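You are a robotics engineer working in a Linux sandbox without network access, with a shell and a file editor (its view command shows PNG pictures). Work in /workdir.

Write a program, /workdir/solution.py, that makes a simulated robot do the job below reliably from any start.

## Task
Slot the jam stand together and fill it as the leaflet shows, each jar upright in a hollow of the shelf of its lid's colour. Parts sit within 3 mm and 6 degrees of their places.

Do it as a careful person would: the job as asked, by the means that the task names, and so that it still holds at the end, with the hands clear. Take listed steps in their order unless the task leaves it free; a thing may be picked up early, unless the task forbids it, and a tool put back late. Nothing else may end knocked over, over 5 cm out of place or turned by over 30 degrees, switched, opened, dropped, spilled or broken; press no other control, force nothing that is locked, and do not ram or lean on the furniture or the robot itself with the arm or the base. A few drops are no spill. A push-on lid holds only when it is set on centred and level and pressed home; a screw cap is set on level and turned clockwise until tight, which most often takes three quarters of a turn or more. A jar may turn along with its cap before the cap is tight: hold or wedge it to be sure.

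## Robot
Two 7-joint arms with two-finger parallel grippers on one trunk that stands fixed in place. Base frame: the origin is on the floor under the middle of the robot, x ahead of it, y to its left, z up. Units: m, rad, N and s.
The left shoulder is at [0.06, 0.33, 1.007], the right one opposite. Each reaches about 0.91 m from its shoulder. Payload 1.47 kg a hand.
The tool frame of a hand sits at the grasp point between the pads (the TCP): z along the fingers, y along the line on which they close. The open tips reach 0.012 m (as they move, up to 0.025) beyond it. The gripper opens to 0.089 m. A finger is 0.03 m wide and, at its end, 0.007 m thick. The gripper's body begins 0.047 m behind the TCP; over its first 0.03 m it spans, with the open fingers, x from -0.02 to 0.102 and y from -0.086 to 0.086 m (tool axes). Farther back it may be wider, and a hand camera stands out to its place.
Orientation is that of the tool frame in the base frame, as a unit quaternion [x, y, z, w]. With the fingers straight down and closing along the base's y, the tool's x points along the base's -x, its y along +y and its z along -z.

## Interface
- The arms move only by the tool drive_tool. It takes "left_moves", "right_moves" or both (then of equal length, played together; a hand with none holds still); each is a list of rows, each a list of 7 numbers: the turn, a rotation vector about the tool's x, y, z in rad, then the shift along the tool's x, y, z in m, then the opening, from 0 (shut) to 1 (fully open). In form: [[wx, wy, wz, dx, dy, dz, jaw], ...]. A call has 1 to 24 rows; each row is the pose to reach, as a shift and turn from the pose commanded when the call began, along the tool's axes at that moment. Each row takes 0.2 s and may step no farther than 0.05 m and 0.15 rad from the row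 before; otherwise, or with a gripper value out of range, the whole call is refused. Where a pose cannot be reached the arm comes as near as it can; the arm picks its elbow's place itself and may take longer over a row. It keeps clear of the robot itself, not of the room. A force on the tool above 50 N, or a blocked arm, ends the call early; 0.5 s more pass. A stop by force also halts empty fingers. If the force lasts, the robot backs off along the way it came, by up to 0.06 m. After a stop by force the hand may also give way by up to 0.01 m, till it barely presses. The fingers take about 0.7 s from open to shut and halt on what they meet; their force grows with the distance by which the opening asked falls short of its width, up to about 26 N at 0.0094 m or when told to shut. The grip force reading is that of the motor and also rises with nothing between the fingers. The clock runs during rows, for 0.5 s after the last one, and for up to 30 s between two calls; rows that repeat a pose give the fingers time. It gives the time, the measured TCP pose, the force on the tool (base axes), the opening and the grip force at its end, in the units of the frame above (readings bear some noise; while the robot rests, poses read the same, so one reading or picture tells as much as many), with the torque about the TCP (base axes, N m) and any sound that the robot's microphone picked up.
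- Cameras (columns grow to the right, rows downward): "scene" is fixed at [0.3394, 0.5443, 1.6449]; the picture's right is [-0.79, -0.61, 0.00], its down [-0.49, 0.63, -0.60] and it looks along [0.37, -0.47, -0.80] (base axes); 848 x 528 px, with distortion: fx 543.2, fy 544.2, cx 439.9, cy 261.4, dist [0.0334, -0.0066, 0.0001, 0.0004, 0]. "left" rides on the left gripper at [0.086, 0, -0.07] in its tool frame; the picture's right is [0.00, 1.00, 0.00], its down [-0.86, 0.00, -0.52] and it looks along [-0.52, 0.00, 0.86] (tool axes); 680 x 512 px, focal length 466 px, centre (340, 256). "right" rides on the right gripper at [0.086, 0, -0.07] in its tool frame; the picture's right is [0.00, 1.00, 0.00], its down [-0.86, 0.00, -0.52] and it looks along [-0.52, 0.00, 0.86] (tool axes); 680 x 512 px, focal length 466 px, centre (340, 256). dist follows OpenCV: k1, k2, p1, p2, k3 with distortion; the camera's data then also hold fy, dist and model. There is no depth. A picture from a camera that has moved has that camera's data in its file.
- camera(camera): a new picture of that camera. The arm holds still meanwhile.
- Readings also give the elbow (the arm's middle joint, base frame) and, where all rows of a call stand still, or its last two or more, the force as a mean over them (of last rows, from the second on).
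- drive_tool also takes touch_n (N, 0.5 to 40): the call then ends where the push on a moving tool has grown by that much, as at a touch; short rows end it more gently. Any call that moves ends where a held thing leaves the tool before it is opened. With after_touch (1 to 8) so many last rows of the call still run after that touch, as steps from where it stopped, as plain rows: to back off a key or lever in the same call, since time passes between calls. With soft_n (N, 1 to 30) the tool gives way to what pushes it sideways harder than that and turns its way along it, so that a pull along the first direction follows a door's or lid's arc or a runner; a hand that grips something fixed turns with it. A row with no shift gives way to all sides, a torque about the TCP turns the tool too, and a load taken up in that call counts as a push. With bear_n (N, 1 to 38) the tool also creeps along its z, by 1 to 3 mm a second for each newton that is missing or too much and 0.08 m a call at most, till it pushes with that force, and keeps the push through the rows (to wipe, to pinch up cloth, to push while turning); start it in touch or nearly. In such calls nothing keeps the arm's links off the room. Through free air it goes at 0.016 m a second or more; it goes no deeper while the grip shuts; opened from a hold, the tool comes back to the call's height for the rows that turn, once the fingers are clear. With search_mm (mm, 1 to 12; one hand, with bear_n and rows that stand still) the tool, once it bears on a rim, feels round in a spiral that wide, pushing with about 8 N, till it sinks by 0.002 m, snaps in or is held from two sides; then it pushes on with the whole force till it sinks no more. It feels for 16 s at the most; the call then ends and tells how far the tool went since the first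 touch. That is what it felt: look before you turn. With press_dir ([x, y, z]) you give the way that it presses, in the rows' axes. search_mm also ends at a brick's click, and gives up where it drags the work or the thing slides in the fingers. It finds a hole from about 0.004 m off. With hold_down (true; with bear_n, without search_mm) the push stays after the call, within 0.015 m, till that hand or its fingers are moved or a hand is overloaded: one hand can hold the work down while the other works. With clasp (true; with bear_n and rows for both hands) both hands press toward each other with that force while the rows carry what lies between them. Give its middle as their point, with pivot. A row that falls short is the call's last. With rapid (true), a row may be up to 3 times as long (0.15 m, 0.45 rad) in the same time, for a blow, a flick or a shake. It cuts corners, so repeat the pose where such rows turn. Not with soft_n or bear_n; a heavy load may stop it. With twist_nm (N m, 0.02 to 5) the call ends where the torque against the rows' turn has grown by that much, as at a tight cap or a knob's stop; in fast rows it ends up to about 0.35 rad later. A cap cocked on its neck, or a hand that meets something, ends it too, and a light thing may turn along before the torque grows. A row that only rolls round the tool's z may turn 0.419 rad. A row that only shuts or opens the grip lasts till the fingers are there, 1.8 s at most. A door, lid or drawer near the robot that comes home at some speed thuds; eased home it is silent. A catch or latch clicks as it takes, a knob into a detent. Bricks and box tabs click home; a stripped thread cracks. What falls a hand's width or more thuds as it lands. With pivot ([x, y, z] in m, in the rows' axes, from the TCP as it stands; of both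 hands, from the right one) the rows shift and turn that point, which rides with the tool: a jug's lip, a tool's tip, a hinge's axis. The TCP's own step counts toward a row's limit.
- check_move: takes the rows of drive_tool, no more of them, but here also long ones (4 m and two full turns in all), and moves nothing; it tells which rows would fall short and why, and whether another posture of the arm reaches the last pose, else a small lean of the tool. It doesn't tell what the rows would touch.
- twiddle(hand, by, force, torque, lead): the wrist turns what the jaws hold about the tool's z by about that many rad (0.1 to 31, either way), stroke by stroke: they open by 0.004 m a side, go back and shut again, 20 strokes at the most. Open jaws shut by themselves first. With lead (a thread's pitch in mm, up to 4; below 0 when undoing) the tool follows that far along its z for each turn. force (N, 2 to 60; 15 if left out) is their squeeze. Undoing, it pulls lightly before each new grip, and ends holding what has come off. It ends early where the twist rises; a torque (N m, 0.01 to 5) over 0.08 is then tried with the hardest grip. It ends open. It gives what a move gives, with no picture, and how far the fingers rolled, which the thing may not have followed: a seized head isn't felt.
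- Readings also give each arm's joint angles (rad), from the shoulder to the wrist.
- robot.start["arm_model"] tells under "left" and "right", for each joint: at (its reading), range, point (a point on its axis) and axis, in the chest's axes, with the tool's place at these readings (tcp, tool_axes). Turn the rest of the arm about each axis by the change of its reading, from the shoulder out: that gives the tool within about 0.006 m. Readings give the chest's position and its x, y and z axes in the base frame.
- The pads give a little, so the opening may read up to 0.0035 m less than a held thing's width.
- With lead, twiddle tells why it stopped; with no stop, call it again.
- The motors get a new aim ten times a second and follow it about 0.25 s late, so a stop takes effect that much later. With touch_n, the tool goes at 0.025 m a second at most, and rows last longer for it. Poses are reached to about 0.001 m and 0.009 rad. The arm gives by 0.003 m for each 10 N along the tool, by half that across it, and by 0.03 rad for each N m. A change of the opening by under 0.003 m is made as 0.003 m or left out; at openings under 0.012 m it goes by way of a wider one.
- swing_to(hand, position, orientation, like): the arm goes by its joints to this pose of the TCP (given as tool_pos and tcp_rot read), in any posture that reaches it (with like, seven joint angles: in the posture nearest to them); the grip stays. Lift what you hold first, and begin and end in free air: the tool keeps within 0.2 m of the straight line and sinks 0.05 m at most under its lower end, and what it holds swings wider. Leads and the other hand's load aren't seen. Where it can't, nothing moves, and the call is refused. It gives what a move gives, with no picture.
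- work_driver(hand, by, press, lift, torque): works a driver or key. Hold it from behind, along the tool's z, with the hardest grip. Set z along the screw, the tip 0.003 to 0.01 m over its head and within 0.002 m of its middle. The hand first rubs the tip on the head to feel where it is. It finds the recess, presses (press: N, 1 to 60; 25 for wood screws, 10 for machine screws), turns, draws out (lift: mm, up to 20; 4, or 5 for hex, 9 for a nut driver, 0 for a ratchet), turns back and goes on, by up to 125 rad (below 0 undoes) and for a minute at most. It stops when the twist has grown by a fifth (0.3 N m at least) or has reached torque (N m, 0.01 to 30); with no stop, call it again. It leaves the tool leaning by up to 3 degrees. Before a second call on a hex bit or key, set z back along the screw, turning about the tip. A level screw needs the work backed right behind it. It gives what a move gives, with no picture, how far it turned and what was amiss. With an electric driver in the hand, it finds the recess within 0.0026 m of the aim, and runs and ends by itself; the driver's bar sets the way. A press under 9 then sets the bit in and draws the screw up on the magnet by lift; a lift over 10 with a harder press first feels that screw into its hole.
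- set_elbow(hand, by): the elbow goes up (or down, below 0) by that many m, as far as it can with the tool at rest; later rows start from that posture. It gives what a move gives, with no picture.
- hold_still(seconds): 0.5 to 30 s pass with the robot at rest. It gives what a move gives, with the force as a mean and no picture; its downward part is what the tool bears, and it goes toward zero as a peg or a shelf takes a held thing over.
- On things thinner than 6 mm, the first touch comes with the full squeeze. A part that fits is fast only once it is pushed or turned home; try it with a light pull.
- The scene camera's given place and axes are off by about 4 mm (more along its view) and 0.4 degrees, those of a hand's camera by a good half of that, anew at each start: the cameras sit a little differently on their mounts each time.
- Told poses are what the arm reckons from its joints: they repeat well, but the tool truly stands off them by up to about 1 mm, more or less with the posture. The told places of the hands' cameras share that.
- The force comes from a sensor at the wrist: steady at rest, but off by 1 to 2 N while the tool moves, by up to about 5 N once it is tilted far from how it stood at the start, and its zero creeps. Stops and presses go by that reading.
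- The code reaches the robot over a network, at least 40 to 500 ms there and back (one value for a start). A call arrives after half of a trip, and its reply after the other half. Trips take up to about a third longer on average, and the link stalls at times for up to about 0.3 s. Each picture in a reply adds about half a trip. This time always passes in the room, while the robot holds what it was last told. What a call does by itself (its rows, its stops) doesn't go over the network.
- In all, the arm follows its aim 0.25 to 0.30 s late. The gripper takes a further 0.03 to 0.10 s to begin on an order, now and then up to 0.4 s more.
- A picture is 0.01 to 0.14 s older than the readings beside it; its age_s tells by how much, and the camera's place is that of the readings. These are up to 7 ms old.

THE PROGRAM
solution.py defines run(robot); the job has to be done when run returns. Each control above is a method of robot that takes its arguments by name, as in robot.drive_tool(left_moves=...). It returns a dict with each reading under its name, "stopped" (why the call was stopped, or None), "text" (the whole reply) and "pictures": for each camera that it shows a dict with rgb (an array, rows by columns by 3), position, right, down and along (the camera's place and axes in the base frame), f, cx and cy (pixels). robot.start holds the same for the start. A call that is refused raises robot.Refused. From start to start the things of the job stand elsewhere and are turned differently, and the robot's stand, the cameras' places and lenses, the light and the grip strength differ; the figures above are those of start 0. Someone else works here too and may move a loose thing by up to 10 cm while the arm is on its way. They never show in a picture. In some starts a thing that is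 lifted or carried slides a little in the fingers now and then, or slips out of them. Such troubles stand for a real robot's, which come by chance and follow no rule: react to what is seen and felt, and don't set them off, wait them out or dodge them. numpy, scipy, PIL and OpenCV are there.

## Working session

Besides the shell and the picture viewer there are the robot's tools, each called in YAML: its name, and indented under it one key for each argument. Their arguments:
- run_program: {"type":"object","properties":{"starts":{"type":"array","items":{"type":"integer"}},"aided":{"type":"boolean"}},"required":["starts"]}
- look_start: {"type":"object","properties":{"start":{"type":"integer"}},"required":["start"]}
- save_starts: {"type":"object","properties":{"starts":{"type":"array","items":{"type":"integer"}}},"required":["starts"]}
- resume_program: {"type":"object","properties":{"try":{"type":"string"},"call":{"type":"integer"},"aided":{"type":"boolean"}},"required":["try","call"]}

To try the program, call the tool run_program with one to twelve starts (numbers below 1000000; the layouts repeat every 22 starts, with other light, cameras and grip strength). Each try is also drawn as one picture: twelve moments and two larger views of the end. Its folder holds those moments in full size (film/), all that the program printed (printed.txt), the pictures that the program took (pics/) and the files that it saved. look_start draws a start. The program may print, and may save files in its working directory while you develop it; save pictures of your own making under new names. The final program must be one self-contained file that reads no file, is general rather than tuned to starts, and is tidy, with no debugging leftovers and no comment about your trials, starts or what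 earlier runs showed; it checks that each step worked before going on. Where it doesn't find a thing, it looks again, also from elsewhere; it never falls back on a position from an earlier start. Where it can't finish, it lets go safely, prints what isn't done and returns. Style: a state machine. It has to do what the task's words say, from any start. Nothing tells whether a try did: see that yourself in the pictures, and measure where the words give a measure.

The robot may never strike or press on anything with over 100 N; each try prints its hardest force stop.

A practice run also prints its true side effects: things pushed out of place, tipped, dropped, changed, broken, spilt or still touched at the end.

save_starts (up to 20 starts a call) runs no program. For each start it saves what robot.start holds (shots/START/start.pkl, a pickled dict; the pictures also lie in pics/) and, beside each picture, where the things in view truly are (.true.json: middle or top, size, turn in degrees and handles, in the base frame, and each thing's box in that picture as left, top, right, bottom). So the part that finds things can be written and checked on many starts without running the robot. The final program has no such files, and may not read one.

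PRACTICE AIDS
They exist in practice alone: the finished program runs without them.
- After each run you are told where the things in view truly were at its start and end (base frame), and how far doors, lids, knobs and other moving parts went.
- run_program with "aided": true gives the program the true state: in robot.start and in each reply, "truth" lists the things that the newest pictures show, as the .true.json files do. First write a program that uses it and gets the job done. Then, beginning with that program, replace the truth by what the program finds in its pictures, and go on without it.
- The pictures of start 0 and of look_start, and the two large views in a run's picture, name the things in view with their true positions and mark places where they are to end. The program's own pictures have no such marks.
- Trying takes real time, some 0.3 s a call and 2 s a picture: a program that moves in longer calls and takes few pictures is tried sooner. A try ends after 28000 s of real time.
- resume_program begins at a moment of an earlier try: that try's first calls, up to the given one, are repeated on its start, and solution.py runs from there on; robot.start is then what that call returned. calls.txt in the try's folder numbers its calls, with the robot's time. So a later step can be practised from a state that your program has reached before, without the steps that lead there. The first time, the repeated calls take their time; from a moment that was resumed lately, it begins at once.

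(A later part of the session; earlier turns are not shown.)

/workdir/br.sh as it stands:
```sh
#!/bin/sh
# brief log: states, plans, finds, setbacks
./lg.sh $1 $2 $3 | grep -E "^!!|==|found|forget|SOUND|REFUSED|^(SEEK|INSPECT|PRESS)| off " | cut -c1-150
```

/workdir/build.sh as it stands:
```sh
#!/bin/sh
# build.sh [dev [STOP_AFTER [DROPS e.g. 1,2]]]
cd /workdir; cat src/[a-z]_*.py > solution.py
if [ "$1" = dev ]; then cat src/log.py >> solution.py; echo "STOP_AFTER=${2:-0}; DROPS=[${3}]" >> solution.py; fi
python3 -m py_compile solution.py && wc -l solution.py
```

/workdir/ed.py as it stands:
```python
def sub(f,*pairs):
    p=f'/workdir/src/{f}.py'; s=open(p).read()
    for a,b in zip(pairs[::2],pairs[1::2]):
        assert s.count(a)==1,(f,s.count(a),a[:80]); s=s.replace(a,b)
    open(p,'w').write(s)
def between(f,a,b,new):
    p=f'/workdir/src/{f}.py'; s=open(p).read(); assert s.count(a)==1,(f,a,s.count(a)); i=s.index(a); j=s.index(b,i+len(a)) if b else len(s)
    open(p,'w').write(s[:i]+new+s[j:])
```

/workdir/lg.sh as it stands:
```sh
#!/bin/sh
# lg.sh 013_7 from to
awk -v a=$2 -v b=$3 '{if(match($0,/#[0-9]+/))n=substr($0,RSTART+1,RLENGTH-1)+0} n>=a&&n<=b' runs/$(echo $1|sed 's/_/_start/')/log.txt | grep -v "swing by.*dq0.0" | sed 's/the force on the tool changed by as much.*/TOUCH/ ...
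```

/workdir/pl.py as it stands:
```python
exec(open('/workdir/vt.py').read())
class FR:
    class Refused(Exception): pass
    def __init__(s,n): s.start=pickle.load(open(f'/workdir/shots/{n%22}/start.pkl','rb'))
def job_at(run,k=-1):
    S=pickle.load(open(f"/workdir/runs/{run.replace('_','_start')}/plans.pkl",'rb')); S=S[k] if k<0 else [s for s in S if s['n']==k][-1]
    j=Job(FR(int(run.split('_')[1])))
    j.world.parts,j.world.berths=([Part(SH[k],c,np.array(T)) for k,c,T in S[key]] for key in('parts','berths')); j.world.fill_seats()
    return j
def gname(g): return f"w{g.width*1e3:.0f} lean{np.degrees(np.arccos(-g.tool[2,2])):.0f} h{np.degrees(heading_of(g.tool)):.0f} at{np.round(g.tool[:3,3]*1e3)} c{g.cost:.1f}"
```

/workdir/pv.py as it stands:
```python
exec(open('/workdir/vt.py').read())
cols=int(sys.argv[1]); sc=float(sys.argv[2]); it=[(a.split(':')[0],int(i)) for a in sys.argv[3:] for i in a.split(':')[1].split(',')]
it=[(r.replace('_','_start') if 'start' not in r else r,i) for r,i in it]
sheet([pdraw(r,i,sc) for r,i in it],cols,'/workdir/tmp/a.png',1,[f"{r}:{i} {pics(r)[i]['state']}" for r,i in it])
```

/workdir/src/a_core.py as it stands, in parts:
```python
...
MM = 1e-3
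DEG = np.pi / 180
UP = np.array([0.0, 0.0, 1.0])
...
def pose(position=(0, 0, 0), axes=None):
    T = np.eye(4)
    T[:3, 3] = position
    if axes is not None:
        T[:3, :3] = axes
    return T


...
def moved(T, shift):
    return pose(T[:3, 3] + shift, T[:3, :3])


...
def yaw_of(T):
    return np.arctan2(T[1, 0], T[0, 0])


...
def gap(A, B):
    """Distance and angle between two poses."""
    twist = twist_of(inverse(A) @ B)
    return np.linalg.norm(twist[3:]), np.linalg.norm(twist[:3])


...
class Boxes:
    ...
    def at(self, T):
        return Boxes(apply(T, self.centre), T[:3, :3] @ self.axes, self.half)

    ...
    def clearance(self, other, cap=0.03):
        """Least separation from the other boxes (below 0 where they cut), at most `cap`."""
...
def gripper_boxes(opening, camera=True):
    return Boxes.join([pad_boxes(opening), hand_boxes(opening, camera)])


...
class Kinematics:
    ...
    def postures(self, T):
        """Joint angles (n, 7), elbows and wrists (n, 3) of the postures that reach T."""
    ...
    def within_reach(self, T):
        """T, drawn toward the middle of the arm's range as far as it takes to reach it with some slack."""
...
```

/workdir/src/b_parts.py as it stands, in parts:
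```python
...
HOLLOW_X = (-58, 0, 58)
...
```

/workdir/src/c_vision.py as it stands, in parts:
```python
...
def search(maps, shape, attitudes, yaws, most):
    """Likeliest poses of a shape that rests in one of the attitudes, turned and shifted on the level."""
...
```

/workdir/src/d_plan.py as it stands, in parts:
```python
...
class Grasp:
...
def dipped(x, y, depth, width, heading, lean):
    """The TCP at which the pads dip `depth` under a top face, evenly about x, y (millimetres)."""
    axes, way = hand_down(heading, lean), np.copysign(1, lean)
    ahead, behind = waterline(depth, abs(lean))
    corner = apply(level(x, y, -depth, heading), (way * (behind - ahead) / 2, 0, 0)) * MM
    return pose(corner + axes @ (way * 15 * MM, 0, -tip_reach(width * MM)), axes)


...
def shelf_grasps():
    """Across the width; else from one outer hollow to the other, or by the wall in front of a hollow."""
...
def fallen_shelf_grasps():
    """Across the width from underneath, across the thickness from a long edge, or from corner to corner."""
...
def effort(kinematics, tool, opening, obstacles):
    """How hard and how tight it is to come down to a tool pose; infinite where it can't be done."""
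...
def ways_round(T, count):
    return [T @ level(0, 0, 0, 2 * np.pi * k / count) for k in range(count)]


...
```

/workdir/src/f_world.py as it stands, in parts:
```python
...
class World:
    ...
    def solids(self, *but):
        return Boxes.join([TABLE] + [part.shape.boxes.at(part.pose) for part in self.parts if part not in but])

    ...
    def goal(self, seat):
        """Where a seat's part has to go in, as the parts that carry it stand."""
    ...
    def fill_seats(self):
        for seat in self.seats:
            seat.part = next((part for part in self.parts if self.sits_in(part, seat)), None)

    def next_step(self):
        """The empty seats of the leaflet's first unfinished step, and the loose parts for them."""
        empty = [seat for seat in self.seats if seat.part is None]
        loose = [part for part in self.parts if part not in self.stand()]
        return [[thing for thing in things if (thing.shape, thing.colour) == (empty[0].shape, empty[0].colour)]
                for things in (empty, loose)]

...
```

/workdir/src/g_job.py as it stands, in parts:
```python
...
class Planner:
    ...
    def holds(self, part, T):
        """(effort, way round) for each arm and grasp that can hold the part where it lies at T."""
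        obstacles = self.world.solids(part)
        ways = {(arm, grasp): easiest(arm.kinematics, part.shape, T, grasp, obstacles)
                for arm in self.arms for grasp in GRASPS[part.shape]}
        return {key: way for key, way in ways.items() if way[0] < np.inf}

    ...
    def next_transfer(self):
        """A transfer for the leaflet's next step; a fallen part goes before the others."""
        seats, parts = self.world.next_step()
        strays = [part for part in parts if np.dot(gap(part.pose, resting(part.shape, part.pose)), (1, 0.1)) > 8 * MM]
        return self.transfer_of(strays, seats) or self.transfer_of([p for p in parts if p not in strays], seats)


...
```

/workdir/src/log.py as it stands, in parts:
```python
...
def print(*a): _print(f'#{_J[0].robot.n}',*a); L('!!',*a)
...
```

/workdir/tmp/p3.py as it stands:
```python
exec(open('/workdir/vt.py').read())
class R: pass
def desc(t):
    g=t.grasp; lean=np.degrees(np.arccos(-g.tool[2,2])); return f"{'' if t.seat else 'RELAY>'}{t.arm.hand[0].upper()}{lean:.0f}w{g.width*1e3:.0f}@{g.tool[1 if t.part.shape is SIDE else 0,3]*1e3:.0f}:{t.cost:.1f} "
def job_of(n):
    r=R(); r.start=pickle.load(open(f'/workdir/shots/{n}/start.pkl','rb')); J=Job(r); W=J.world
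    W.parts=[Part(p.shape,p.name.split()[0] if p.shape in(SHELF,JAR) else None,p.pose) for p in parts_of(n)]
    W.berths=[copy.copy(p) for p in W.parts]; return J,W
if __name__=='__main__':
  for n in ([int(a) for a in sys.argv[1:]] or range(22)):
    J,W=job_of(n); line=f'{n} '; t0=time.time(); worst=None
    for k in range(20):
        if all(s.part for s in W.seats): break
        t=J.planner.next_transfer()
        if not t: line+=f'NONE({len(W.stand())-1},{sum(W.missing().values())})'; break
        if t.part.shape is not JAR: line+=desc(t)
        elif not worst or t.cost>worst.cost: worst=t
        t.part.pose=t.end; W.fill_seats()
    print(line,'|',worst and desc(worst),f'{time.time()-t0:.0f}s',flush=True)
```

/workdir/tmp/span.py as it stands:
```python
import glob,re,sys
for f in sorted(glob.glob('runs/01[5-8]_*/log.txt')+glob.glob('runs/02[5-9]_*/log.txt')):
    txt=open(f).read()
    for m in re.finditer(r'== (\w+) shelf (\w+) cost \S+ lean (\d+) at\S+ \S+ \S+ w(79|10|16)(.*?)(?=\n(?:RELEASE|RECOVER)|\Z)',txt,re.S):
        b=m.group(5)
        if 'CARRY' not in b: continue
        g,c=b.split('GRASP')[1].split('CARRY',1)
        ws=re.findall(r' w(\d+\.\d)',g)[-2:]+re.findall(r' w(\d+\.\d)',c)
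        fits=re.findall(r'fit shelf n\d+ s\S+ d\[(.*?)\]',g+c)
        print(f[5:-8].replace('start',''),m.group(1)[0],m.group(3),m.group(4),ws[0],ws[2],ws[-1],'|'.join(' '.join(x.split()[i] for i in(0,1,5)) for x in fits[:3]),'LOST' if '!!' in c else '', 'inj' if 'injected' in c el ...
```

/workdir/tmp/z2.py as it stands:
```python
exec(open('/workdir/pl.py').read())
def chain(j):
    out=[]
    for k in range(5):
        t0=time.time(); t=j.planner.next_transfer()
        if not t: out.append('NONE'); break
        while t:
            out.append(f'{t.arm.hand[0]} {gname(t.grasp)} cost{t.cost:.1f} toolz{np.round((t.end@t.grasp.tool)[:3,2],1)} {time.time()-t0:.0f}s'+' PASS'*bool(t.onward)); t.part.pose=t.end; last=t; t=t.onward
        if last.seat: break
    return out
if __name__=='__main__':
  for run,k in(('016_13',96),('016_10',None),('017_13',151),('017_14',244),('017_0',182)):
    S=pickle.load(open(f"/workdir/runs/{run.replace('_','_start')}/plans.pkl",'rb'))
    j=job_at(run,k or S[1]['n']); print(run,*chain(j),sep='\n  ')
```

```bash
cd /workdir && ls runs | tr '\n' ' ' | cut -c1-900; echo; sed -i 's/glob.glob(.runs\/01\[5-8\]_\*\/log.txt.)+glob.glob(.runs\/02\[5-9\]_\*\/log.txt.)/glob.glob(f"runs\/{sys.argv[1]}_*\/log.txt")/' tmp/span.py; python3 tmp/span.py "01[0-4]" | sort -k4,4 -k3,3; grep -h "== .* shelf" runs/01[0-2]*/log.txt | grep -v w58 | cut -c1-90 | head -40
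```

```text
003_start4 005_start4 006_start4 007_start4 008_start3 009_start4 010_start0 010_start1 010_start11 010_start14 010_start15 010_start17 010_start18 010_start2 010_start20 010_start5 010_start8 010_start9 011_start1 011_start4 011_start5 011_start8 012_start0 012_start10 012_start11 012_start12 012_start13 012_start15 012_start18 012_start2 012_start3 012_start6 012_start7 012_start9 013_start0 013_start10 013_start15 013_start7 014_start1 014_start11 014_start2 014_start3 014_start5 014_start7 014_start8 014_start9 015_start11 015_start12 015_start16 015_start18 015_start20 015_start4 015_start6 015_start9 016_start10 016_start13 016_start14 016_start17 016_start19 016_start21 017_start0 017_start10 017_start13 017_start14 017_start17 017_start21 018_start0 018_start1 018_start10 018_start13 018_start14 018_start15 018_start17 018_start19 018_start21 018_start8 019_start13 020_start13 02

011_8 o 20 10 10.5 10.5 10.5 -0.1 -0.2 0.1|-5.5 5.6 -0.1|-5.7 2.8 -0.3  
012_12 r 20 10 10.4 9.7 9.7 -0.1 -0.4 -0.0|-6.7 -6.5 -0.9  
012_10 r 30 10 10.1 10.1 10.1 -0.1 -0.4 -0.0|-4.2 -1.0 0.3|-4.3 -2.0 -0.3  
013_0 o 30 10 10.1 10.1 10.1 -0.1 0.2 -0.1|-4.1 3.7 0.6|-5.1 1.4 -0.2  
013_0 r 45 10 9.7 9.7 9.7 -0.1 -0.2 0.1|-0.8 2.5 0.5|-6.2 4.1 0.1  
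011_4 o 0 16 15.7 15.7 15.7 -0.1 0.1 0.1|-1.6 1.9 0.6|-0.9 -0.2 -0.3  
011_4 r 0 16 15.7 15.7 15.7 0.1 -0.3 0.3|-5.4 0.5 -0.1|2.1 0.9 0.1  
012_12 o 0 16 15.5 15.5 15.5 -0.2 0.1 0.0|-4.5 0.4 0.2|-4.5 -0.6 0.5  
012_13 o 0 16 15.7 15.7 15.7 -0.2 -0.2 -0.1|-3.7 -0.0 0.0|0.5 -1.2 0.6  
012_13 r 0 16 15.7 15.7 15.7 -0.0 -0.1 0.3|-8.0 0.1 0.1|4.3 -2.0 0.6  
012_2 r 0 16 15.5 15.5 15.5 -0.1 -0.3 0.2|-1.8 -0.0 0.0|-2.6 0.1 -0.3  
012_6 o 0 16 15.6 15.6 15.6 -0.0 0.1 0.1|-4.0 1.9 -0.1|-4.1 1.0 0.1  
012_6 r 0 16 15.6 15.6 15.6 -0.2 -0.1 -0.1|-7.7 2.7 0.7|4.7 5.2 -0.1  
014_1 o 0 16 15.6 15.6 15.6 -0.1 -0.4 0.1|-3.7 -2.6 -0.3|-6.2 0.7 0.1  
014_2 r 0 16 15.5 15.5 15.5 0.0 0.0 0.1|-4.5 -0.3 0.0|-0.8 0.8 0.1  
013_10 o 30 79 78.5 78.5 77.5 0.2 0.1 -0.2|1.6 -0.8 -0.1|1.1 -0.3 -0.1  
013_15 o 30 79 78.5 78.5 77.5 -0.0 -0.1 0.2|-1.7 -1.0 0.1|-4.6 3.3 0.1  
013_15 r 30 79 78.9 78.9 78.5 -0.0 -0.0 -0.1|3.5 -2.9 0.1|1.2 -0.5 0.0  
013_7 o 30 79 77.9 77.9 77.5 0.0 -0.1 0.0|0.5 0.5 0.2|-2.1 1.0 0.3  
013_7 r 30 79 78.5 78.5 77.9 -0.0 -0.2 0.0|-2.9 2.4 -0.2|4.9 -0.2 0.8  
014_11 o 30 79 78.4 78.4 77.5 -0.0 0.0 0.2|-2.4 -2.1 0.1|0.0 -0.2 0.2  
014_11 r 30 79 78.0 78.0 0.0 0.1 0.1 0.1|-4.5 2.9 -0.1|5.6 1.7 0.7 LOST 
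014_2 o 30 79 78.4 78.0 78.0 0.2 -0.0 -0.0|8.5 2.0 -0.1|-1.3 -1.8 0.1  
014_3 o 30 79 78.3 78.3 78.0 0.0 -0.2 0.0|3.6 4.1 -0.1|0.3 -0.7 0.1  
014_3 r 30 79 78.0 78.0 77.7 0.1 -0.0 -0.2|4.6 -2.8 0.4|2.0 1.1 -0.1  
014_7 o 30 79 78.5 77.9 77.5 0.0 -0.1 -0.2|-1.6 0.7 -0.3|-3.2 3.5 0.1  
014_7 r 30 79 78.5 78.5 77.9 0.0 -0.2 0.2|-4.1 2.6 0.3|0.1 -2.6 0.2  
014_9 o 30 79 78.4 78.0 77.7 0.1 -0.1 -0.1|-2.0 2.4 -0.0|1.4 1.0 0.7  
014_9 r 30 79 78.0 78.0 65.1 0.1 -0.1 0.2|-19.4 -0.1 -0.9 LOST 
013_10 r 45 79 77.3 77.3 66.5 0.0 0.1 0.7|1.9 5.2 0.1|-3.9 0.9 -0.7 LOST 
014_5 o 45 79 77.7 77.7 77.3 0.0 -0.1 0.1|-0.3 2.3 -0.1|-1.6 -1.7 0.2  
014_5 r 45 79 77.7 77.7 77.3 -0.0 0.1 0.3|-0.9 0.5 -0.2|-0.8 1.0 0.1  
014_9 p 45 79 77.7 77.7 76.3 0.0 -0.0 0.1|0.3 4.0 0.3|-0.7 -1.8 -0.0  
  == orange shelf left cost 0.7 lean 0 at[0.0 -21.0 19.5] w16 from[518.5 423.9 773.0] to[5
  == red shelf left cost 0.7 lean 0 at[0.0 -21.0 19.5] w16 from[523.8 336.0 773.0] to[505.
  == orange shelf left cost 0.8 lean 20 at[-0.5 -24.0 23.0] w10 from[596.3 428.9 773.0] to
  == red shelf left cost 1.0 lean 20 at[29.0 -0.5 23.1] w20 from[602.4 341.1 773.0] to[667
  == orange shelf left cost 1.5 lean 45 at[-29.0 -6.9 22.9] w20 from[772.9 231.2 773.0] to
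  == red shelf left cost 0.9 lean 30 at[-2.3 -24.0 23.5] w10 from[752.4 145.5 773.0] to[59
  == orange shelf left cost 0.7 lean 0 at[0.0 -21.0 19.5] w16 from[563.5 427.9 773.0] to[6
  == red shelf left cost 0.8 lean 20 at[-0.5 -24.0 23.0] w10 from[568.3 340.0 773.0] to[61
  == orange shelf left cost 0.7 lean 0 at[0.0 -21.0 19.5] w16 from[535.3 496.3 773.0] to[6
  == red shelf left cost 0.7 lean 0 at[0.0 -21.0 19.5] w16 from[558.8 411.5 773.0] to[574.
  == orange shelf right cost 1.8 lean 45 at[-29.0 -6.9 22.9] w20 from[866.2 -47.2 773.0] t
  == orange shelf left cost 0.9 lean 0 at[-29.0 0.0 19.1] w32 from[349.4 409.4 773.0] to[4
  == red shelf right cost 0.7 lean 0 at[0.0 -21.0 19.5] w16 from[346.5 321.1 773.0] to[343
  == orange shelf left cost 0.7 lean 0 at[0.0 -21.0 19.5] w16 from[539.4 461.1 773.0] to[6
  == red shelf left cost 0.7 lean 0 at[0.0 -21.0 19.5] w16 from[548.5 373.5 773.0] to[589.
```

```bash
cd /workdir; grep -A42 "== red shelf" runs/012_start12/log.txt | grep -v pic | sed -n 8,44p | cut -c1-150; echo; grep -A42 "== red shelf" runs/012_start10/log.txt | grep -v pic | sed -n 22,44p | cut -c1-150; for r in 011_start8 012_start10 012_start15 012_start18 012_start9 012_start2; do grep -A40 "shelf .* w\(20\|32\)" runs/$r/log.txt | grep -o " w[0-9.]* \|== .* lean ..\|fit shelf.*" | tr '\n' ' ' | cut -c1-600; echo; done
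```

```text
GRASP #138 t291
  #139 t293 l n2 {'touch_n': 3} at[569.4 316.3 795.8] err[-0.1 -0.3 2.7] F[-0.1 0.3 1.4] M[-5.0 6.0 -1.0] w22.0 stopped in row 2 (left hand): the forc
  #140 t294 l n1  at[569.4 316.2 795.9] err[-0.1 -0.4 -0.6] F[-0.1 0.1 1.4] M[-3.0 5.0 0.0] w22.0  
  #141 t296 l n2  at[569.5 316.5 796.9] err[-0.0 -0.1 0.4] F[0.0 -0.1 1.2] M[-1.0 3.0 -1.0] w10.4  
     fit shelf n105 s0.94 d[-0.1 -0.4 18.3 -0.6 0.7 -0.0]
  #143 t297 l n1 {'pace': 0.005} at[569.5 316.9 816.5] err[-0.0 0.3 0.0] F[0.0 0.1 0.5] M[-4.0 6.0 0.0] w10.4  
CARRY #143 t297
  #145 t307 l n37  at[622.0 -115.0 900.6] err[-0.3 0.7 -0.2] F[0.1 0.0 0.6] M[-2.0 6.0 1.0] w9.7  [0.7 0.8 0.0 1.2 -0.3 1.0 1.0]
  #146 t308 settle moved[0.0 -1.0 0.6] dq[0.1 0.0 -0.2 0.0 0.1 -0.0 -0.1]
     fit shelf n105 s0.40 d[-6.7 -6.5 18.4 -0.4 -2.3 -0.9]
-> SEEK
SEEK #147 t308

SEAT #144 t310
  #145 t311 l n1 {'touch_n': 4} at[575.8 -225.6 858.8] err[-0.1 -0.0 -0.1] home[-0.1 -0.0 17.9] F[0.3 0.4 -0.4] M[-4.0 6.0 -3.0] w10.1  
     fit shelf n116 s0.97 d[-4.3 -2.0 -2.4 1.2 -1.1 -0.3]
  #147 t312 l n1  at[576.8 -225.2 857.8] err[-0.2 -0.6 -0.2] home[-0.2 -0.6 16.8] F[0.1 0.7 -0.6] M[-8.0 4.0 0.0] w10.1  
  #148 t314 l n1 {'pace': 0.003, 'touch_n': 3} at[576.5 -224.9 852.0] err[-0.5 -0.3 14.0] home[-0.5 -0.3 11.0] F[0.2 -1.0 -0.8] M[-9.0 5.0 -4.0] w10.1
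  #149 t316 l n1 {'pace': 0.003, 'touch_n': 8} at[576.4 -225.5 848.0] err[-0.6 -0.9 27.0] home[-0.6 -0.9 7.0] F[0.0 -0.8 -0.3] M[-17.0 4.0 -6.0] w10.1
  #150 t317 l n1 {'pace': 0.003, 'touch_n': 14} at[576.5 -226.2 846.4] err[-0.5 -1.6 25.4] home[-0.5 -1.6 5.4] F[0.3 -2.6 0.2] M[-14.0 5.0 -5.0] w10.1
  #151 t320 l n1 {'pace': 0.003, 'touch_n': 20} at[576.8 -226.9 845.7] err[-0.2 -2.3 24.7] home[-0.2 -2.3 4.7] F[-0.5 -1.9 0.9] M[-16.0 7.0 -2.0] w10.
RELEASE #151 t320
  #152 t321 l n2  at[577.7 -224.2 846.0] err[0.7 0.4 0.3] F[-0.1 0.5 2.6] M[-3.0 3.0 -3.0] w21.6  
  #153 t322 l n1 {'pace': 0.007} at[577.1 -224.6 865.3] err[0.1 -0.0 -0.4] F[0.2 0.6 0.1] M[-7.0 4.0 -2.0] w22.1  
  #154 t323 l n3  at[576.7 -224.1 954.6] err[-0.3 0.5 -1.1] F[0.4 0.6 0.2] M[-5.0 5.0 -3.0] w22.1  
CHECK #154 t323
     fit stand n489 s0.82 d[0.1 0.4 1.2 2.8 -0.3 0.6]
     fit shelf n193 s0.81 d[2.2 10.9 1.9 2.8 0.4 3.6]
PLAN #155 t323
== red shelf left cost 1.0 lean 20  w20   w32.5  fit shelf n240 s0.87 d[0.4 -0.4 -0.0 -0.0 0.2 -0.1]  w32.5  fit shelf n211 s0.95 d[0.3 -0.1 -1.0 -0.1 -0.1 0.2]  w32.5   w32.5   w20.8  fit shelf n186 s0.90 d[0.2 -0.3 2.2 0.4 -0.1 0.2]  w20.8   w20.8  fit shelf n188 s0.92 d[6.1 -1.0 -1.6 -0.4 0.3 1.0]  w20.8   w20.8  fit shelf n185 s0.85 d[-5.8 2.8 -1.0 0.6 -0.3 -0.7]  w20.8   w20.8   w20.5   w20.5   w32.5   w32.5   w32.5  fit shelf n239 s0.89 d[1.1 0.5 -1.0 -1.0 -0.2 0.0] 

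== orange shelf left cost 1.5 lean 45  w20   w70.3   w32.4  fit shelf n156 s0.98 d[-0.0 -0.7 0.0 0.6 -0.4 0.4]  w32.4  fit shelf n153 s0.98 d[-0.0 -0.1 -0.2 0.1 0.1 -0.1]  w32.4   w32.4   w19.7  fit shelf n135 s0.95 d[-0.1 -0.1 5.7 0.9 -0.2 -0.0]  w19.2   w19.2  fit shelf n144 s0.95 d[1.2 85.6 -13.8 0.1 -0.0 -3.3]  w19.2   w19.2  fit shelf n145 s0.96 d[1.4 20.3 -1.0 0.5 -0.1 -1.2]  w18.7   w18.7   w18.5   w31.7   w31.7   w31.7  fit shelf n152 s0.98 d[0.0 -0.4 -10.1 0.4 -0.3 -0.6] 

== orange shelf right cost 1.8 lean 45  w20   w32.3  fit shelf n164 s0.99 d[0.0 -0.3 2.1 -0.3 0.4 0.0]  w32.3  fit shelf n155 s0.98 d[-0.0 -0.2 0.1 0.1 -0.2 -0.0]  w32.3   w32.3   w19.7  fit shelf n137 s0.97 d[-0.0 0.2 2.3 0.4 -0.1 0.3]  w19.7   w19.7  fit shelf n144 s0.88 d[4.5 89.2 -9.9 -0.2 -0.6 -3.7]  w19.0   w19.0  fit shelf n145 s0.96 d[5.0 9.6 -0.9 0.6 0.2 -0.8]  w19.0   w18.7   w0.0   w0.0   w0.0   w32.0   w32.0   w32.0  



== orange shelf left cost 0.9 lean 0   w32   w70.4   w44.0  fit shelf n185 s0.96 d[-0.0 0.5 1.6 -0.3 0.3 -0.1]  w44.0  fit shelf n192 s0.95 d[0.0 0.1 0.2 0.3 0.2 -0.0]  w44.0   w44.0   w31.2  fit shelf n201 s0.92 d[-0.3 0.1 -4.8 -0.1 -0.3 0.9]  w31.2   w31.2  fit shelf n200 s0.93 d[-3.9 -1.0 2.2 -0.3 0.4 0.2]  w31.2   w31.2  fit shelf n200 s0.90 d[3.1 1.4 -0.4 -0.1 -0.4 0.2]  w31.2   w31.2   w31.2   w43.5   w43.5   w43.5  fit shelf n302 s0.92 d[3.0 -1.7 6.4 -0.1 0.1 -0.0] 
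```

```bash
cd /workdir && cat > tmp/slide.py <<'E'
import glob,re,sys,numpy as np
N={}
for f in sorted(glob.glob(f'runs/{sys.argv[1]}_*/log.txt')):
    txt=open(f).read()
    for m in re.finditer(r'== (?:\w+ )?(shelf|jar|side) (\w+) cost \S+ lean (\d+) at\S+ \S+ \S+ w(\d+)(.*?)(?=\n(?:RELEASE|RECOVER|SEEK)|\Z)',txt,re.S):
        b=m.group(5); k=m.group(1)
        if 'CARRY' not in b or 'injected' in b or 'REFUSED drive' in b: continue
        N[k,m.group(4)]=N.get((k,m.group(4)),0)+1
        c=b.split('CARRY',1)[1]
        fits=[(s,np.array(x.split(),float)) for s,x in re.findall(r'fit '+k+r' n\d+ s(\S+) d\[(.*?)\]',c)]
        big=[(s,d) for s,d in fits if abs(d[3:]).max()>1.8 or abs(d[:2]).max()>35 or float(s)<.6]
        if big or 'left the' in c:
            t0=int(re.search(r't(\d+)',c).group(1)); l=re.search(r' t(\d+) .*at\[(.*?)\].*held thing',c)
            print(f[5:-8].replace('start',''),*m.groups()[:4],c.split()[0],*[f's{s} {d}' for s,d in big],f'LOST after {int(l.group(1))-t0}s at {l.group(2)}' if l else '')
print(N)
E
python3 tmp/slide.py "0[12][0-9]"
```

```text
011_1 side right 30 9 #49 s0.56 [ 1.9  0.7 -0.1  0.2 -0.6 -0.1] 
011_4 jar right 10 38 #173 s0.49 [ 0.3 -1.7  0.   0.4  0.1 -0. ] 
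011_5 side left 15 9 #68 s0.57 [-2.  -0.5  0.3 -0.1  0.4 -0. ] 
011_8 jar right 10 38 #279 s0.54 [-0.9 -1.3 -0.  -0.5 -0.3  0.2] 
012_10 shelf left 45 20 #114 s0.95 [  1.2  85.6 -13.8   0.1  -0.   -3.3] 
012_12 shelf left 20 10 #143 s0.40 [-6.7 -6.5 18.4 -0.4 -2.3 -0.9] 
012_15 shelf right 45 20 #119 s0.88 [ 4.5 89.2 -9.9 -0.2 -0.6 -3.7] 
012_3 side right 30 9 #42 s0.49 [-0.3 -3.8  2.1 -1.2  0.1  0. ] 
012_7 side right 30 9 #41 s0.10 [-0.   0.7 -0.4  0.2  0.   0. ] LOST after 3s at 612.1 113.9 905.5
013_0 shelf left 30 58 #114 LOST after 0s at 726.1 243.3 816.5
013_10 shelf left 20 58 #182 LOST after 3s at 728.9 61.1 849.7
013_10 shelf right 45 79 #207 
013_7 jar left 20 38 #371 s0.55 [-0.9  1.   0.   1.3 -0.3 -0.3] s0.94 [-1.6 -7.5 -0.3  0.2 -0.3 -3.9] 
014_11 shelf right 30 79 #214 s0.58 [ 5.6  1.7 -6.3 -0.2  0.3  0.7] s0.81 [78.5  0.7 -0.4 -0.2  0.3  1.1] s0.75 [-146.2   -3.8   -3.7    0.    -1.3   -4.3] LOST after 25s at 589.1 -200.4 856.4
014_8 side left 45 22 #165 s0.23 [ 0.9  0.5 -2.1 -0.4 -0.1 -0.1] s0.86 [-3.100e+00  1.284e+02  2.410e+01 -9.000e+00 -1.000e-01 -8.000e-01] s0.29 [ 1.   0.4 -0.9 -0.3 -0.2 -0.1] s0.86 [ 4.4 91.7 -1.6 -6.4  0.2 -0.3] s0.22 [ 0.6  0.5 -2.4 -0.3 -0.3  0. ] s0.78 [ 1.000e-01  1.023e+02 -1.150e+01 -7.200e+00 -2.000e-01  1.000e-01] s0.22 [-0.3 -0.5 -0.1 -0.2  0.1 -0. ] s0.77 [  1.5 101.3  -1.2  -7.1   0.3   0.3] s0.22 [ 1.4 -0.6 -0.7 -0.4 -0.7 -0. ] s0.74 [  1.5 100.2  -1.5  -6.3   0.2  -0.8] s0.20 [ 1.1 -0.  -0.7 -0.2 -0.6  0. ] s0.75 [-4.2 95.1 -2.9 -6.5 -0.6 -0. ] 
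014_9 shelf left 30 79 #179 
015_11 jar right 10 38 #441 s0.58 [ 2.9 -2.2 -0.   0.1  0.  -0.2] s0.58 [ 2.6 -2.  -0.  -0.1  0.1 -0.1] s0.86 [ 11.5 -48.1   0.2   0.4  -0.    1. ] 
015_12 shelf left 20 79 #211 LOST after 4s at 583.6 208.1 920.9
015_20 shelf right 30 79 #104 s0.40 [ 2.2 -8.2  3.4  0.4 -1.4 -2.1] s0.87 [-193.2   -1.3    4.9   -0.2   -1.7   -2.5] 
015_20 jar right 10 38 #265 s0.81 [ 1.5  2.1 -0.  -0.1 -0.3 -2.2] 
015_6 jar right 10 38 #313 LOST after 2s at 573.4 -246.2 919.5
015_6 jar left 20 38 #408 s0.93 [ 1.2  0.4  0.   0.4  0.1 -2.6] 
015_9 jar right 10 38 #378 s0.53 [ 0.4  5.   0.   1.4  0.2 -0.7] s0.94 [ 0.7 -1.9  0.2  0.3  0.3 -2.8] 
016_10 side right 45 61 #75 s0.89 [-2.3 55.7 -2.8 -3.9 -0.5  0.2] s0.59 [-0.  -0.3  0.1 -0.2 -0.1  0.4] s0.90 [-0.8 78.3  0.7 -5.3 -0.3  0.7] 
016_10 side right 45 61 #254 s0.34 [-0.3 -0.5  0.5 -0.4  0.2 -0.1] s0.86 [ 2.2 57.   0.4 -4.4  0.3 -3.8] s0.86 [-2.  67.   1.4 -4.7 -0.1  0.3] 
016_10 side right 45 61 #433 s0.86 [-0.1 35.3  1.3 -2.7  0.4 -0. ] s0.56 [-0.1 -0.3 -0.2 -0.2 -0.1  0.3] s0.88 [-0.4 77.4  1.6 -5.7 -0.2  0.5] s0.82 [-1.5 37.9 -1.6 -2.9 -0.5  0.1] 
016_17 side right 15 9 #118 s0.30 [ 0.1 -0.8  0.4 -0.3 -0.1 -0.1] s0.74 [-91.2  -0.8   0.8  -0.1 -10.8 -15.8] s0.95 [ 1.05e+02 -1.60e+00  2.10e+00  1.00e-01  1.15e+01 -4.20e+00] 
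017_0 side left 0 9 #98 s0.43 [ 1.7  0.2 -0.   0.1 -0.3  0.2] s0.90 [-1.046e+02  3.800e+00 -1.000e-01 -2.000e-01 -5.800e+00 -1.400e+00] s0.56 [-1.  -1.1  2.  -0.1  0.2 -0.1] s0.88 [35.4  2.   4.3  0.2  8.1 -5.8] 
018_0 jar right 30 38 #304 s0.95 [ 1.   5.   0.   0.9  0.3 -2.3] 
018_1 side right 30 9 #48 s0.56 [ 0.5 -0.1 -0.2 -0.  -0.2 -0. ] s0.88 [14.2  0.1 -1.8 -0.  -0.2 -3.8] 
018_10 jar right 10 38 #286 s0.88 [ 1.9 -2.2  0.  -0.1  0.4 -2.1] 
018_13 shelf left 20 58 #93 s0.93 [ 3.1 18.4  1.  -0.3  0.5 -2.6] 
018_13 jar right 10 38 #319 s0.36 [-0.1 -0.5 -0.   0.6 -0.1 -0.2] s0.91 [-0.9 22.3 -0.3 -0.2 -0.4 -3.8] 
018_17 shelf left 20 58 #99 s0.87 [ 0.4 34.1  0.   0.4  0.2 -5. ] 
018_21 jar right 10 38 #321 s0.55 [-0.1 -1.4 -0.   0.4 -0.1  0.4] s0.92 [  7.3 -65.7   0.    1.3  -0.1   2.3] 
023_13 shelf right 180 58 #31 s0.20 [-0.5 -6.9  2.   0.3 -0.1  0.6] s0.92 [-0.5 -5.7  1.7  6.9 -0.1  1. ] 
025_25 side right 30 9 #46 s0.54 [ 0.8 -1.8  0.7 -0.5 -0.3 -0. ] s0.78 [-33.   -1.7  -0.2  -0.1  -0.8  -5.2] s0.90 [-0.7 -0.9 -0.9 -0.3  1.  -2.2] 
025_27 shelf left 45 79 #143 LOST after 3s at 717.4 279.4 920.6
025_27 jar right 10 38 #330 s0.35 [ 1.4  0.  -0.   0.6  0.3 -0.5] s0.96 [ 1.9 25.9 -0.1 -0.2 -0.1 -4.2] 
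025_27 jar right 110 38 #542 s0.95 [ 0.2 -1.9  0.  -0.4  0.  -2.2] 
025_29 shelf left 30 79 #167 s0.59 [-9.9 -0.3 -1.1 -0.2 -1.1 -0.6] s0.95 [-131.6   -1.3    3.    -0.2   -0.5   -1.1] 
{('side', '9'): 105, ('shelf', '58'): 55, ('shelf', '16'): 11, ('jar', '38'): 269, ('side', '22'): 10, ('shelf', '10'): 9, ('shelf', '20'): 3, ('shelf', '32'): 1, ('shelf', '79'): 67, ('side', '61'): 3, ('side', '65'): 1, ('jar', '42'): 1}
```

```bash
cd /workdir; python3 - <<'E'
exec(open('/workdir/ed.py').read())
between('d_plan','def shelf_grasps():','def fallen_shelf_grasps():','''def shelf_grasps():
    """Across the width; else by the wall in front of a hollow, or, least firmly, from one hollow to another."""
    for heading, lean in itertools.product((0, np.pi), np.array([0, 20, 30, 45]) * DEG):
        for x in (-58, -29, 0, 29, 58):
            yield Grasp(dipped(x, 0, 8.5, 58, heading, lean), 70 * MM, 58 * MM, (x / 70) ** 2 + 0.5 * lean ** 2)
        wall = 10 if lean else 16
        pinches = [(x, wall / 2 - 29, wall, heading, 0.3 + 1.2 * lean + (x / 40) ** 2) for x in HOLLOW_X]
        spans = [(0, 79, 3 + lean)] if lean else [(-29, 31.5, 0.6), (29, 31.5, 0.6)]
        pinches += [(x, 0, width, heading + np.pi / 2, cost) for x, width, cost in spans]
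        for x, y, width, way, cost in pinches:
            yield Grasp(dipped(x, y, 5.2, width, way, lean), min(width + 12, 86) * MM, width * MM, cost, True)


''')
E
./build.sh dev; python3 tmp/p3.py 0 1 2 3 4 5 6 7 8 9 10 > tmp/p3a.out & python3 tmp/p3.py 11 12 13 14 15 16 17 18 19 20 21 > tmp/p3b.out; wait; cat tmp/p3a.out tmp/p3b.out
```

```text
2030 solution.py
0 R60w9@-74:3.6 R45w9@-4:0.7 L30w58@-2:0.6 L30w10@-2:1.4 L45w10@-7:1.9  | R10w38@-2:1.0  6s
1 R30w9@27:0.7 R15w9@4:0.5 L0w58@0:0.4 L0w16@0:0.7 L0w16@0:0.8  | R10w38@-2:0.9  11s
2 R0w9@35:0.8 R15w9@4:0.5 R0w58@0:0.4 L0w16@0:1.0 R0w16@0:0.7  | R10w38@-2:1.1  11s
3 R30w9@27:0.7 R15w9@4:0.5 L20w58@-3:0.5 L0w16@0:0.7 L0w16@0:0.7  | R10w38@-2:0.8  9s
4 R15w9@31:0.7 R15w9@4:0.5 L0w58@0:0.4 L0w16@0:0.7 L0w16@0:0.7  | R10w38@-2:0.9  10s
5 R30w22@-0:1.5 L15w9@4:0.5 L30w58@-2:0.6 L20w10@0:1.1 L20w10@0:1.1  | R10w38@-2:0.9  7s
6 L30w9@27:0.7 L15w9@4:0.5 L20w58@-3:0.5 L0w16@0:0.7 L0w16@0:0.7  | R10w38@-2:0.9  9s
7 R30w9@27:0.7 L15w9@4:0.5 L0w58@0:0.5 L0w16@0:0.7 L0w16@0:0.7  | R10w38@-2:0.9  9s
8 L30w22@0:1.5 R15w9@4:0.5 L0w58@0:0.4 L0w32@29:1.0 L30w10@-2:1.7  | R10w38@-2:0.9  8s
9 L30w9@-33:0.9 L15w9@4:0.5 L45w79@-0:4.2 L30w10@-2:1.6 L0w16@0:0.7  | R30w38@-6:1.4  6s
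10 R30w9@27:0.7 R15w9@4:0.5 R30w58@-2:0.6 L45w10@-7:2.2 L30w10@-2:1.3  | R10w38@-2:0.8  7s
11 L30w9@27:0.7 R15w9@4:0.5 R20w58@-3:0.5 L20w10@0:1.2 L20w10@0:1.1  | R10w38@-2:0.9  8s
12 R30w9@27:0.8 R15w9@4:0.5 L0w58@0:0.4 L0w16@0:0.7 L0w32@29:1.0  | R10w38@-2:0.9  9s
13 L30w9@27:0.7 L15w9@4:0.5 L20w58@-3:0.5 L0w16@0:0.7 L0w16@0:0.7  | R10w38@-2:1.0  8s
14 R15w9@31:0.7 L15w9@4:0.5 R30w58@-2:0.5 L20w10@-0:1.1 L0w16@0:0.7  | R10w38@-2:0.9  9s
15 R15w9@31:0.7 R15w9@4:0.5 R20w58@-3:0.4 RELAY>L45w58@-62:2.8 R0w16@0:0.7 R30w10@-2:1.5  | R10w38@-2:0.9  8s
16 L30w9@27:0.7 L15w9@4:0.5 L20w58@3:0.4 L0w16@0:0.7 L0w16@0:0.7  | R10w38@-2:0.9  9s
17 R30w9@27:0.7 R15w9@4:0.5 L20w58@-3:0.5 L0w16@0:0.7 L0w16@0:0.7  | R10w38@-2:0.9  10s
18 R15w9@31:0.7 R15w9@4:0.5 R20w58@-3:0.4 R45w10@-7:2.2 R20w10@-0:1.2  | R10w38@-2:0.9  8s
19 L30w9@27:0.7 R15w9@4:0.5 L20w58@-3:0.5 L0w16@0:0.7 L0w16@0:0.7  | R10w38@-2:0.9  9s
20 R30w9@27:0.7 R15w9@4:0.5 R30w58@-2:1.2 RELAY>L0w58@0:2.0 R20w10@-0:1.1 L30w10@-2:1.6  | R10w38@-2:0.9  7s
21 R30w9@27:0.7 L15w9@4:0.5 R30w58@-31:0.7 L20w10@-0:1.1 L0w16@0:0.7  | R10w38@-2:0.9  8s
```

```bash
cd /workdir && cat > tmp/z7.py <<'E'
import sys; sys.argv=sys.argv[:1]; __name__='x'
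exec(open('/workdir/tmp/p3.py').read())
np.set_printoptions(precision=2,suppress=True)
J,W=job_of(9)
for k in range(2):
    t=J.planner.next_transfer(); t.part.pose=t.end; W.fill_seats()
seats,parts=W.next_step(); G=W.goal(seats[0]); print(G[:3,3],np.degrees(yaw_of(G)),parts[0].pose[:3,3],np.degrees(yaw_of(parts[0].pose)))
for a in J.arms.values():
  K=a.kinematics
  for x,h,l in itertools.product((-80,-58,-29,0,29,58,80),(0,np.pi),(30,45,55,62)):
    T=G@dipped(x,0,8.5,58,h,l*DEG); H=moved(T,.025*UP)
    q,e,w=K.postures(H)
    if len(q) and q[:,3].max()>.45: print(a.hand,x,round(h),l,round(gap(K.within_reach(H),H)[0]*1e3),q[:,3].max().round(2),round(gripper_boxes(.07).at(T).clearance(W.solids(parts[0]))*1e3,1),[round(effort(K,P@dipped(x,0,8.5,58,h,l*DEG),.07,W.solids(parts[0])),1) for P in ways_round(parts[0].pose,2)])
E
python3 tmp/z7.py | sed 's/np.float64//g'
```

```text
Traceback (most recent call last):
  File "/workdir/tmp/z7.py", line 2, in <module>
    exec(open('/workdir/tmp/p3.py').read())
    ~~~~^^^^^^^^^^^^^^^^^^^^^^^^^^^^^^^^^^^
  File "<string>", line 1, in <module>
  File "<string>", line 4, in <module>
  File "<string>", line 5, in <module>
AttributeError: 'NoneType' object has no attribute '__dict__'. Did you mean: '__dir__'?
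```

```bash
cd /workdir && sed -i "1d; s|^exec(open('/workdir/tmp/p3.py').read())|exec(open('/workdir/tmp/p3.py').read().split('if __name__')[0])|" tmp/z7.py; python3 tmp/z7.py 2>&1| sed 's/np.float64//g' | tail -30
```

```text
[ 0.79 -0.04  0.87] -95.0 [0.72 0.27 0.77] 4.0
right -29 3 55 5 0.57 20.4 [inf, inf]
right -29 3 62 0 0.69 8.1 [inf, inf]
right 0 3 55 0 0.74 15.3 [inf, inf]
right 0 3 62 0 0.81 6.0 [inf, inf]
right 29 3 45 0 0.69 30.0 [inf, inf]
right 29 3 55 0 0.83 23.3 [inf, inf]
right 29 3 62 0 0.88 15.9 [inf, inf]
right 58 3 45 0 0.78 24.0 [inf, inf]
right 58 3 55 0 0.89 22.2 [inf, (1.1)]
right 58 3 62 0 0.92 19.7 [inf, (0.8)]
right 80 3 30 10 0.49 6.5 [inf, inf]
right 80 3 45 0 0.83 9.2 [inf, (0.9)]
right 80 3 55 0 0.92 9.6 [inf, (0.5)]
right 80 3 62 0 0.95 9.4 [inf, (0.4)]
```

```bash
cd /workdir && python3 - <<'E'
exec(open('/workdir/ed.py').read())
sub('d_plan','''    for heading, lean in itertools.product((0, np.pi), np.array([0, 20, 30, 45]) * DEG):
        for x in (-58''','''    for heading, lean in itertools.product((0, np.pi), np.array([0, 20, 30, 42, 55]) * DEG):
        for x in (-58''')
E
./build.sh dev; python3 tmp/p3.py 0 9 10 15 18 20; for r in 22 24 25 29; do ./br.sh 025_$r 200 470 | grep -v "^SEEK\| off" | tail -7| cut -c1-130; echo; done
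```

```text
2030 solution.py
0 R60w9@-74:3.6 R45w9@-4:0.7 L30w58@-2:0.6 L30w10@-2:1.4 L42w10@-6:1.8  | R10w38@-2:1.0  6s
9 L30w9@-33:0.9 L15w9@4:0.5 R55w58@-64:2.7 L30w10@-2:1.6 L0w16@0:0.7  | R30w38@-6:1.4  7s
10 R30w9@27:0.7 R15w9@4:0.5 R30w58@-2:0.6 RELAY>L20w58@-3:2.3 R20w10@-0:1.3 L30w10@-2:1.3  | R10w38@-2:0.8  8s
15 R15w9@31:0.7 R15w9@4:0.5 R20w58@-3:0.4 RELAY>L42w58@-62:2.7 R0w16@0:0.7 R30w10@-2:1.5  | R10w38@-2:0.9  8s
18 R15w9@31:0.7 R15w9@4:0.5 R20w58@-3:0.4 RELAY>L42w58@-33:2.2 R0w16@0:0.8 R20w10@-0:1.2  | R10w38@-2:0.9  9s
20 R30w9@27:0.7 R15w9@4:0.5 R30w58@-2:1.2 RELAY>L0w58@0:2.0 R20w10@-0:1.1 L30w10@-2:1.6  | R10w38@-2:0.9  9s
     forget purple jar [861.0 -180.6 767.6]
     found purple jar at[860.7 -180.7 768.1] z[-58.5 81.1 0.8]
     forget purple jar [860.7 -180.5 768.4]
     found purple jar at[860.7 -180.6 768.0] z[-58.5 81.1 0.8]
     forget purple jar [860.7 -180.4 768.4]
!! Not done: still to be put in: purple jar, orange jar, orange jar, orange jar, red jar, red jar, red jar
!! t 651.5 MB 418

     forget purple jar [401.3 -184.9 790.2]
     found purple jar at[400.9 -184.9 790.1] z[-0.5 75.3 65.8]
     forget purple jar [401.0 -184.9 790.1]
     found purple jar at[401.3 -185.2 790.0] z[-0.5 75.3 65.8]
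     forget purple jar [401.2 -185.2 789.9]
!! Not done: still to be put in: purple jar, orange jar, orange jar, orange jar, red jar, red jar, red jar
!! t 581.9 MB 447

     forget orange jar [638.6 -160.0 792.8]
     found orange jar at[638.5 -159.9 792.0] z[16.1 62.4 76.5]
     forget orange jar [638.5 -159.8 791.8]
     found orange jar at[638.9 -160.5 792.8] z[16.4 62.7 76.2]
     forget orange jar [638.9 -160.1 792.1]
!! Not done: still to be put in: orange jar, red jar, red jar, red jar
!! t 926.9 MB 461

!! CARRY: the part left the fingers
     forget purple jar [637.5 -40.8 967.2]
  == purple jar right cost 0.8 lean 10 at[-2.1 -0.0 -0.3] w38 from[677.1 -140.0 796.7] to[657.3 88.4 907.5] 
  == purple jar right cost 0.7 lean 10 at[-2.1 -0.0 -0.3] w38 from[636.8 -208.1 797.8] to[668.5 31.2 907.3] 
!! Not done: still to be put in: purple jar, orange jar, orange jar, orange jar, red jar, red jar, red jar
!! t 1371.1 MB 460
```

```bash
cd /workdir && cat > tmp/z8.py <<'E'
exec(open('/workdir/tmp/z2.py').read().split('if __name__')[0])
for run in sys.argv[1:]:
    j=job_at(run,-1); W=j.world; seats,parts=W.next_step()
    if not parts: print(run,'no part'); continue
    p=parts[0]; picks=j.planner.holds(p,p.pose); print(run,p,len(picks),[(a.hand[0],gname(g),round(float(e),1)) for (a,g),(e,T) in picks.items()][:4])
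    print('  ',chain(j))
E
python3 tmp/z8.py 025_22 025_24 025_25; ./lg.sh 025_29 200 216 | cut -c1-110 | grep -v "^  #.* t[0-9]"|head -20; ./lg.sh 025_24 210 222 | grep pic;  ./lg.sh 025_22 280 305 | grep pic | tr '\n' ' '
```

```text
025_22 purple jar 0 []
   ['NONE']
025_24 purple jar 5 [('l', 'w38 lean70 h0 at[ 17.  -0. -21.] c1.2', 1.6), ('l', 'w38 lean50 h0 at[ 14.  -0. -16.] c1.4', 0.3), ('r', 'w38 lean90 h0 at[-18.  -0. -27.] c1.0', 0.5), ('r', 'w38 lean70 h0 at[ 17.  -0. -21.] c1.2', 0.3)]
   ['NONE']
025_25 orange jar 2 [('r', 'w38 lean70 h0 at[ 17.  -0. -21.] c1.2', 0.5), ('r', 'w38 lean50 h0 at[ 14.  -0. -16.] c1.4', 0.5)]
   ['NONE']
  #202 pic 51 right
     fit jar n108 s0.57 d[-0.1 -0.1 0.0 -0.4 0.3 0.2]
CARRY #203 t408
!! CARRY: the part left the fingers
RECOVER #204 t413
     forget purple jar [637.5 -40.8 967.2]
SEEK #206 t416
  #208 pic 52 right
  #210 pic 53 right
  #214 pic 54 right
     fit stand n3401 s0.66 d[3.3 1.0 -0.3 0.1 0.1 1.3]
     fit shelf n898 s0.63 d[-11.1 12.0 7.8 -0.6 -0.6 0.7]
     fit shelf n997 s0.65 d[-9.5 9.1 1.4 -0.4 -0.3 0.7]
     fit shelf n695 s0.71 d[6.5 3.9 -1.4 0.1 0.0 0.0]
     fit jar n142 s0.68 d[-6.7 1.9 0.1 -0.5 0.1 -1.3]
     fit jar n300 s0.69 d[-2.7 2.2 0.0 0.1 0.5 0.4]
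     fit jar n145 s0.66 d[3.6 2.0 -0.0 -0.8 -0.3 0.4]
     fit jar n375 s0.70 d[4.3 -6.0 0.0 -0.0 0.1 1.6]
     fit jar n356 s0.69 d[5.3 -4.0 0.0 -0.2 0.2 1.4]
     fit jar n378 s0.69 d[-2.7 6.6 0.0 0.1 0.3 0.9]
  #218 pic 54 right
  #220 pic 55 right
  #283 pic 66 right   #285 pic 67 right   #287 pic 68 right   #291 pic 69 right   #293 pic 70 right   #295 pic 71 right   #299 pic 72 right   #305 pic 73 scene 
```

```bash
cd /workdir && python3 pv.py 3 0.7 025_29:52,53,54; cat vt.py | head -40; sed -n '/^def search/,$p' src/c_vision.py
```

```text
import sys,pickle,time
sys.path.insert(0,'/workdir')
import glob
for f in sorted(glob.glob('/workdir/src/[a-z]_*.py')): exec(open(f).read())
from shots import load,sheet
np.set_printoptions(precision=2,suppress=True,linewidth=170)
LAY=pickle.load(open('/workdir/layouts.pkl','rb'))
N10=(0,1,2,5,8,9,11,14,15,17,18,20)
def tpose(t):
    n=t['name']; c=t['centre']
    if 'foot' in n: return FOOT,level(c[0],c[1],t['foot_top_z'][1],t['yaw']*DEG)
    if 'side' in n: return SIDE,level(c[0],c[1],t['foot_top_z'][0]+0.012,t['yaw']*DEG)
    if 'shelf' in n: return SHELF,level(c[0],c[1],t['foot_top_z'][1],t['yaw']*DEG)
    if 'jam jar' in n: return JAR,level(c[0],c[1],t['foot_top_z'][1],0)
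    return None,None
def draw(view,shape,T,im=None,sc=2,others=Boxes.of([]),col=(0,255,0),found=True):
    if im is None: im=cv2.resize(view.rgb.astype(np.uint8),None,fx=sc,fy=sc,interpolation=cv2.INTER_CUBIC)
    e=visible_edges(view,shape,T,others).at(T)
    if not len(e.point): return im
    p=view.project(e.point); f,n,s=seek_edges(view,e,3)
    for a,b,w in zip(p,f,s):
        ok=np.linalg.norm(a-b)<1.2 and w>0.5
        cv2.circle(im,tuple(np.round(((a+0.5)*sc-0.5)*16).astype(int)),16,col if ok or not found else (255,0,0),-1,cv2.LINE_AA,4)
    return im
MOUNT=pose((0.0852,0,-0.0705),np.array([[0,1,0],[-0.8558,0,-0.5173],[-0.5173,0,0.8558]]).T)
def mkview(sh,mount=np.eye(4),w=0.089):
    v=View(sh[2],mount)
    if 'dist' in sh[2] or sh[0]=='scene': v.hand='scene'; return v
    tool=v.told@inverse(MOUNT)
    v.hand=min(('left','right'),key=lambda h:np.linalg.norm(np.array(sh[1][h+'_tool_pos'])-tool[:3,3]))
    w=sh[1][v.hand+'_gripper_width']; v.tool=pose(sh[1][v.hand+'_tool_pos'],Rotation.from_quat(sh[1][v.hand+'_tcp_rot']).as_matrix())
    b=Boxes.join([pad_boxes(w),hand_boxes(w)]).at(tool)
    b=Boxes(*(np.delete(a,[6,7],0) for a in vars(b).values())); b.half=b.half+0.003; v.screens=b
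    return v
class Pt:
    def __init__(s,name,shape,pose): s.name,s.shape,s.pose=name,shape,pose
GROUND=Boxes.of([(0,2e3,-2e3,2e3,700,749)]); RACK=Boxes.of([(0,2e3,-2e3,2e3,700,767.5)])
def parts_of(n): return [Pt(t['name'],*tpose(t)) for k in LAY[n] for t in LAY[n][k] if tpose(t)[0]]
def oth(parts,p): return Boxes.join([RACK if p.shape is SIDE else GROUND]+[q.shape.boxes.at(q.pose) for q in parts if q is not p])
def calibrated(n):
def search(maps, shape, attitudes, yaws, most):
    """Likeliest poses of a shape that rests in one of the attitudes, turned and shifted on the level."""
    places = maps.xy[maps.rim:-maps.rim, maps.rim:-maps.rim]
    best, choice, trials = np.zeros(places.shape[:2], np.float32), np.zeros(places.shape[:2], int), []
    for attitude in attitudes:
        edges = plan_view(shape, attitude)
        for turning in (level(0, 0, 0, yaw) for yaw in yaws):
            score = maps.score(edges.at(turning))
            choice[score > best] = len(trials)
            best = np.maximum(best, score)
            trials.append(turning @ attitude)
    poses = []
    while len(poses) < most and best.max() > 0.37:
        peak = np.unravel_index(best.argmax(), best.shape)
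        poses.append(level(*places[peak], 0) @ trials[choice[peak]])
        best[abs(places - places[peak]).max(2) < 0.017] = 0
    return poses
```

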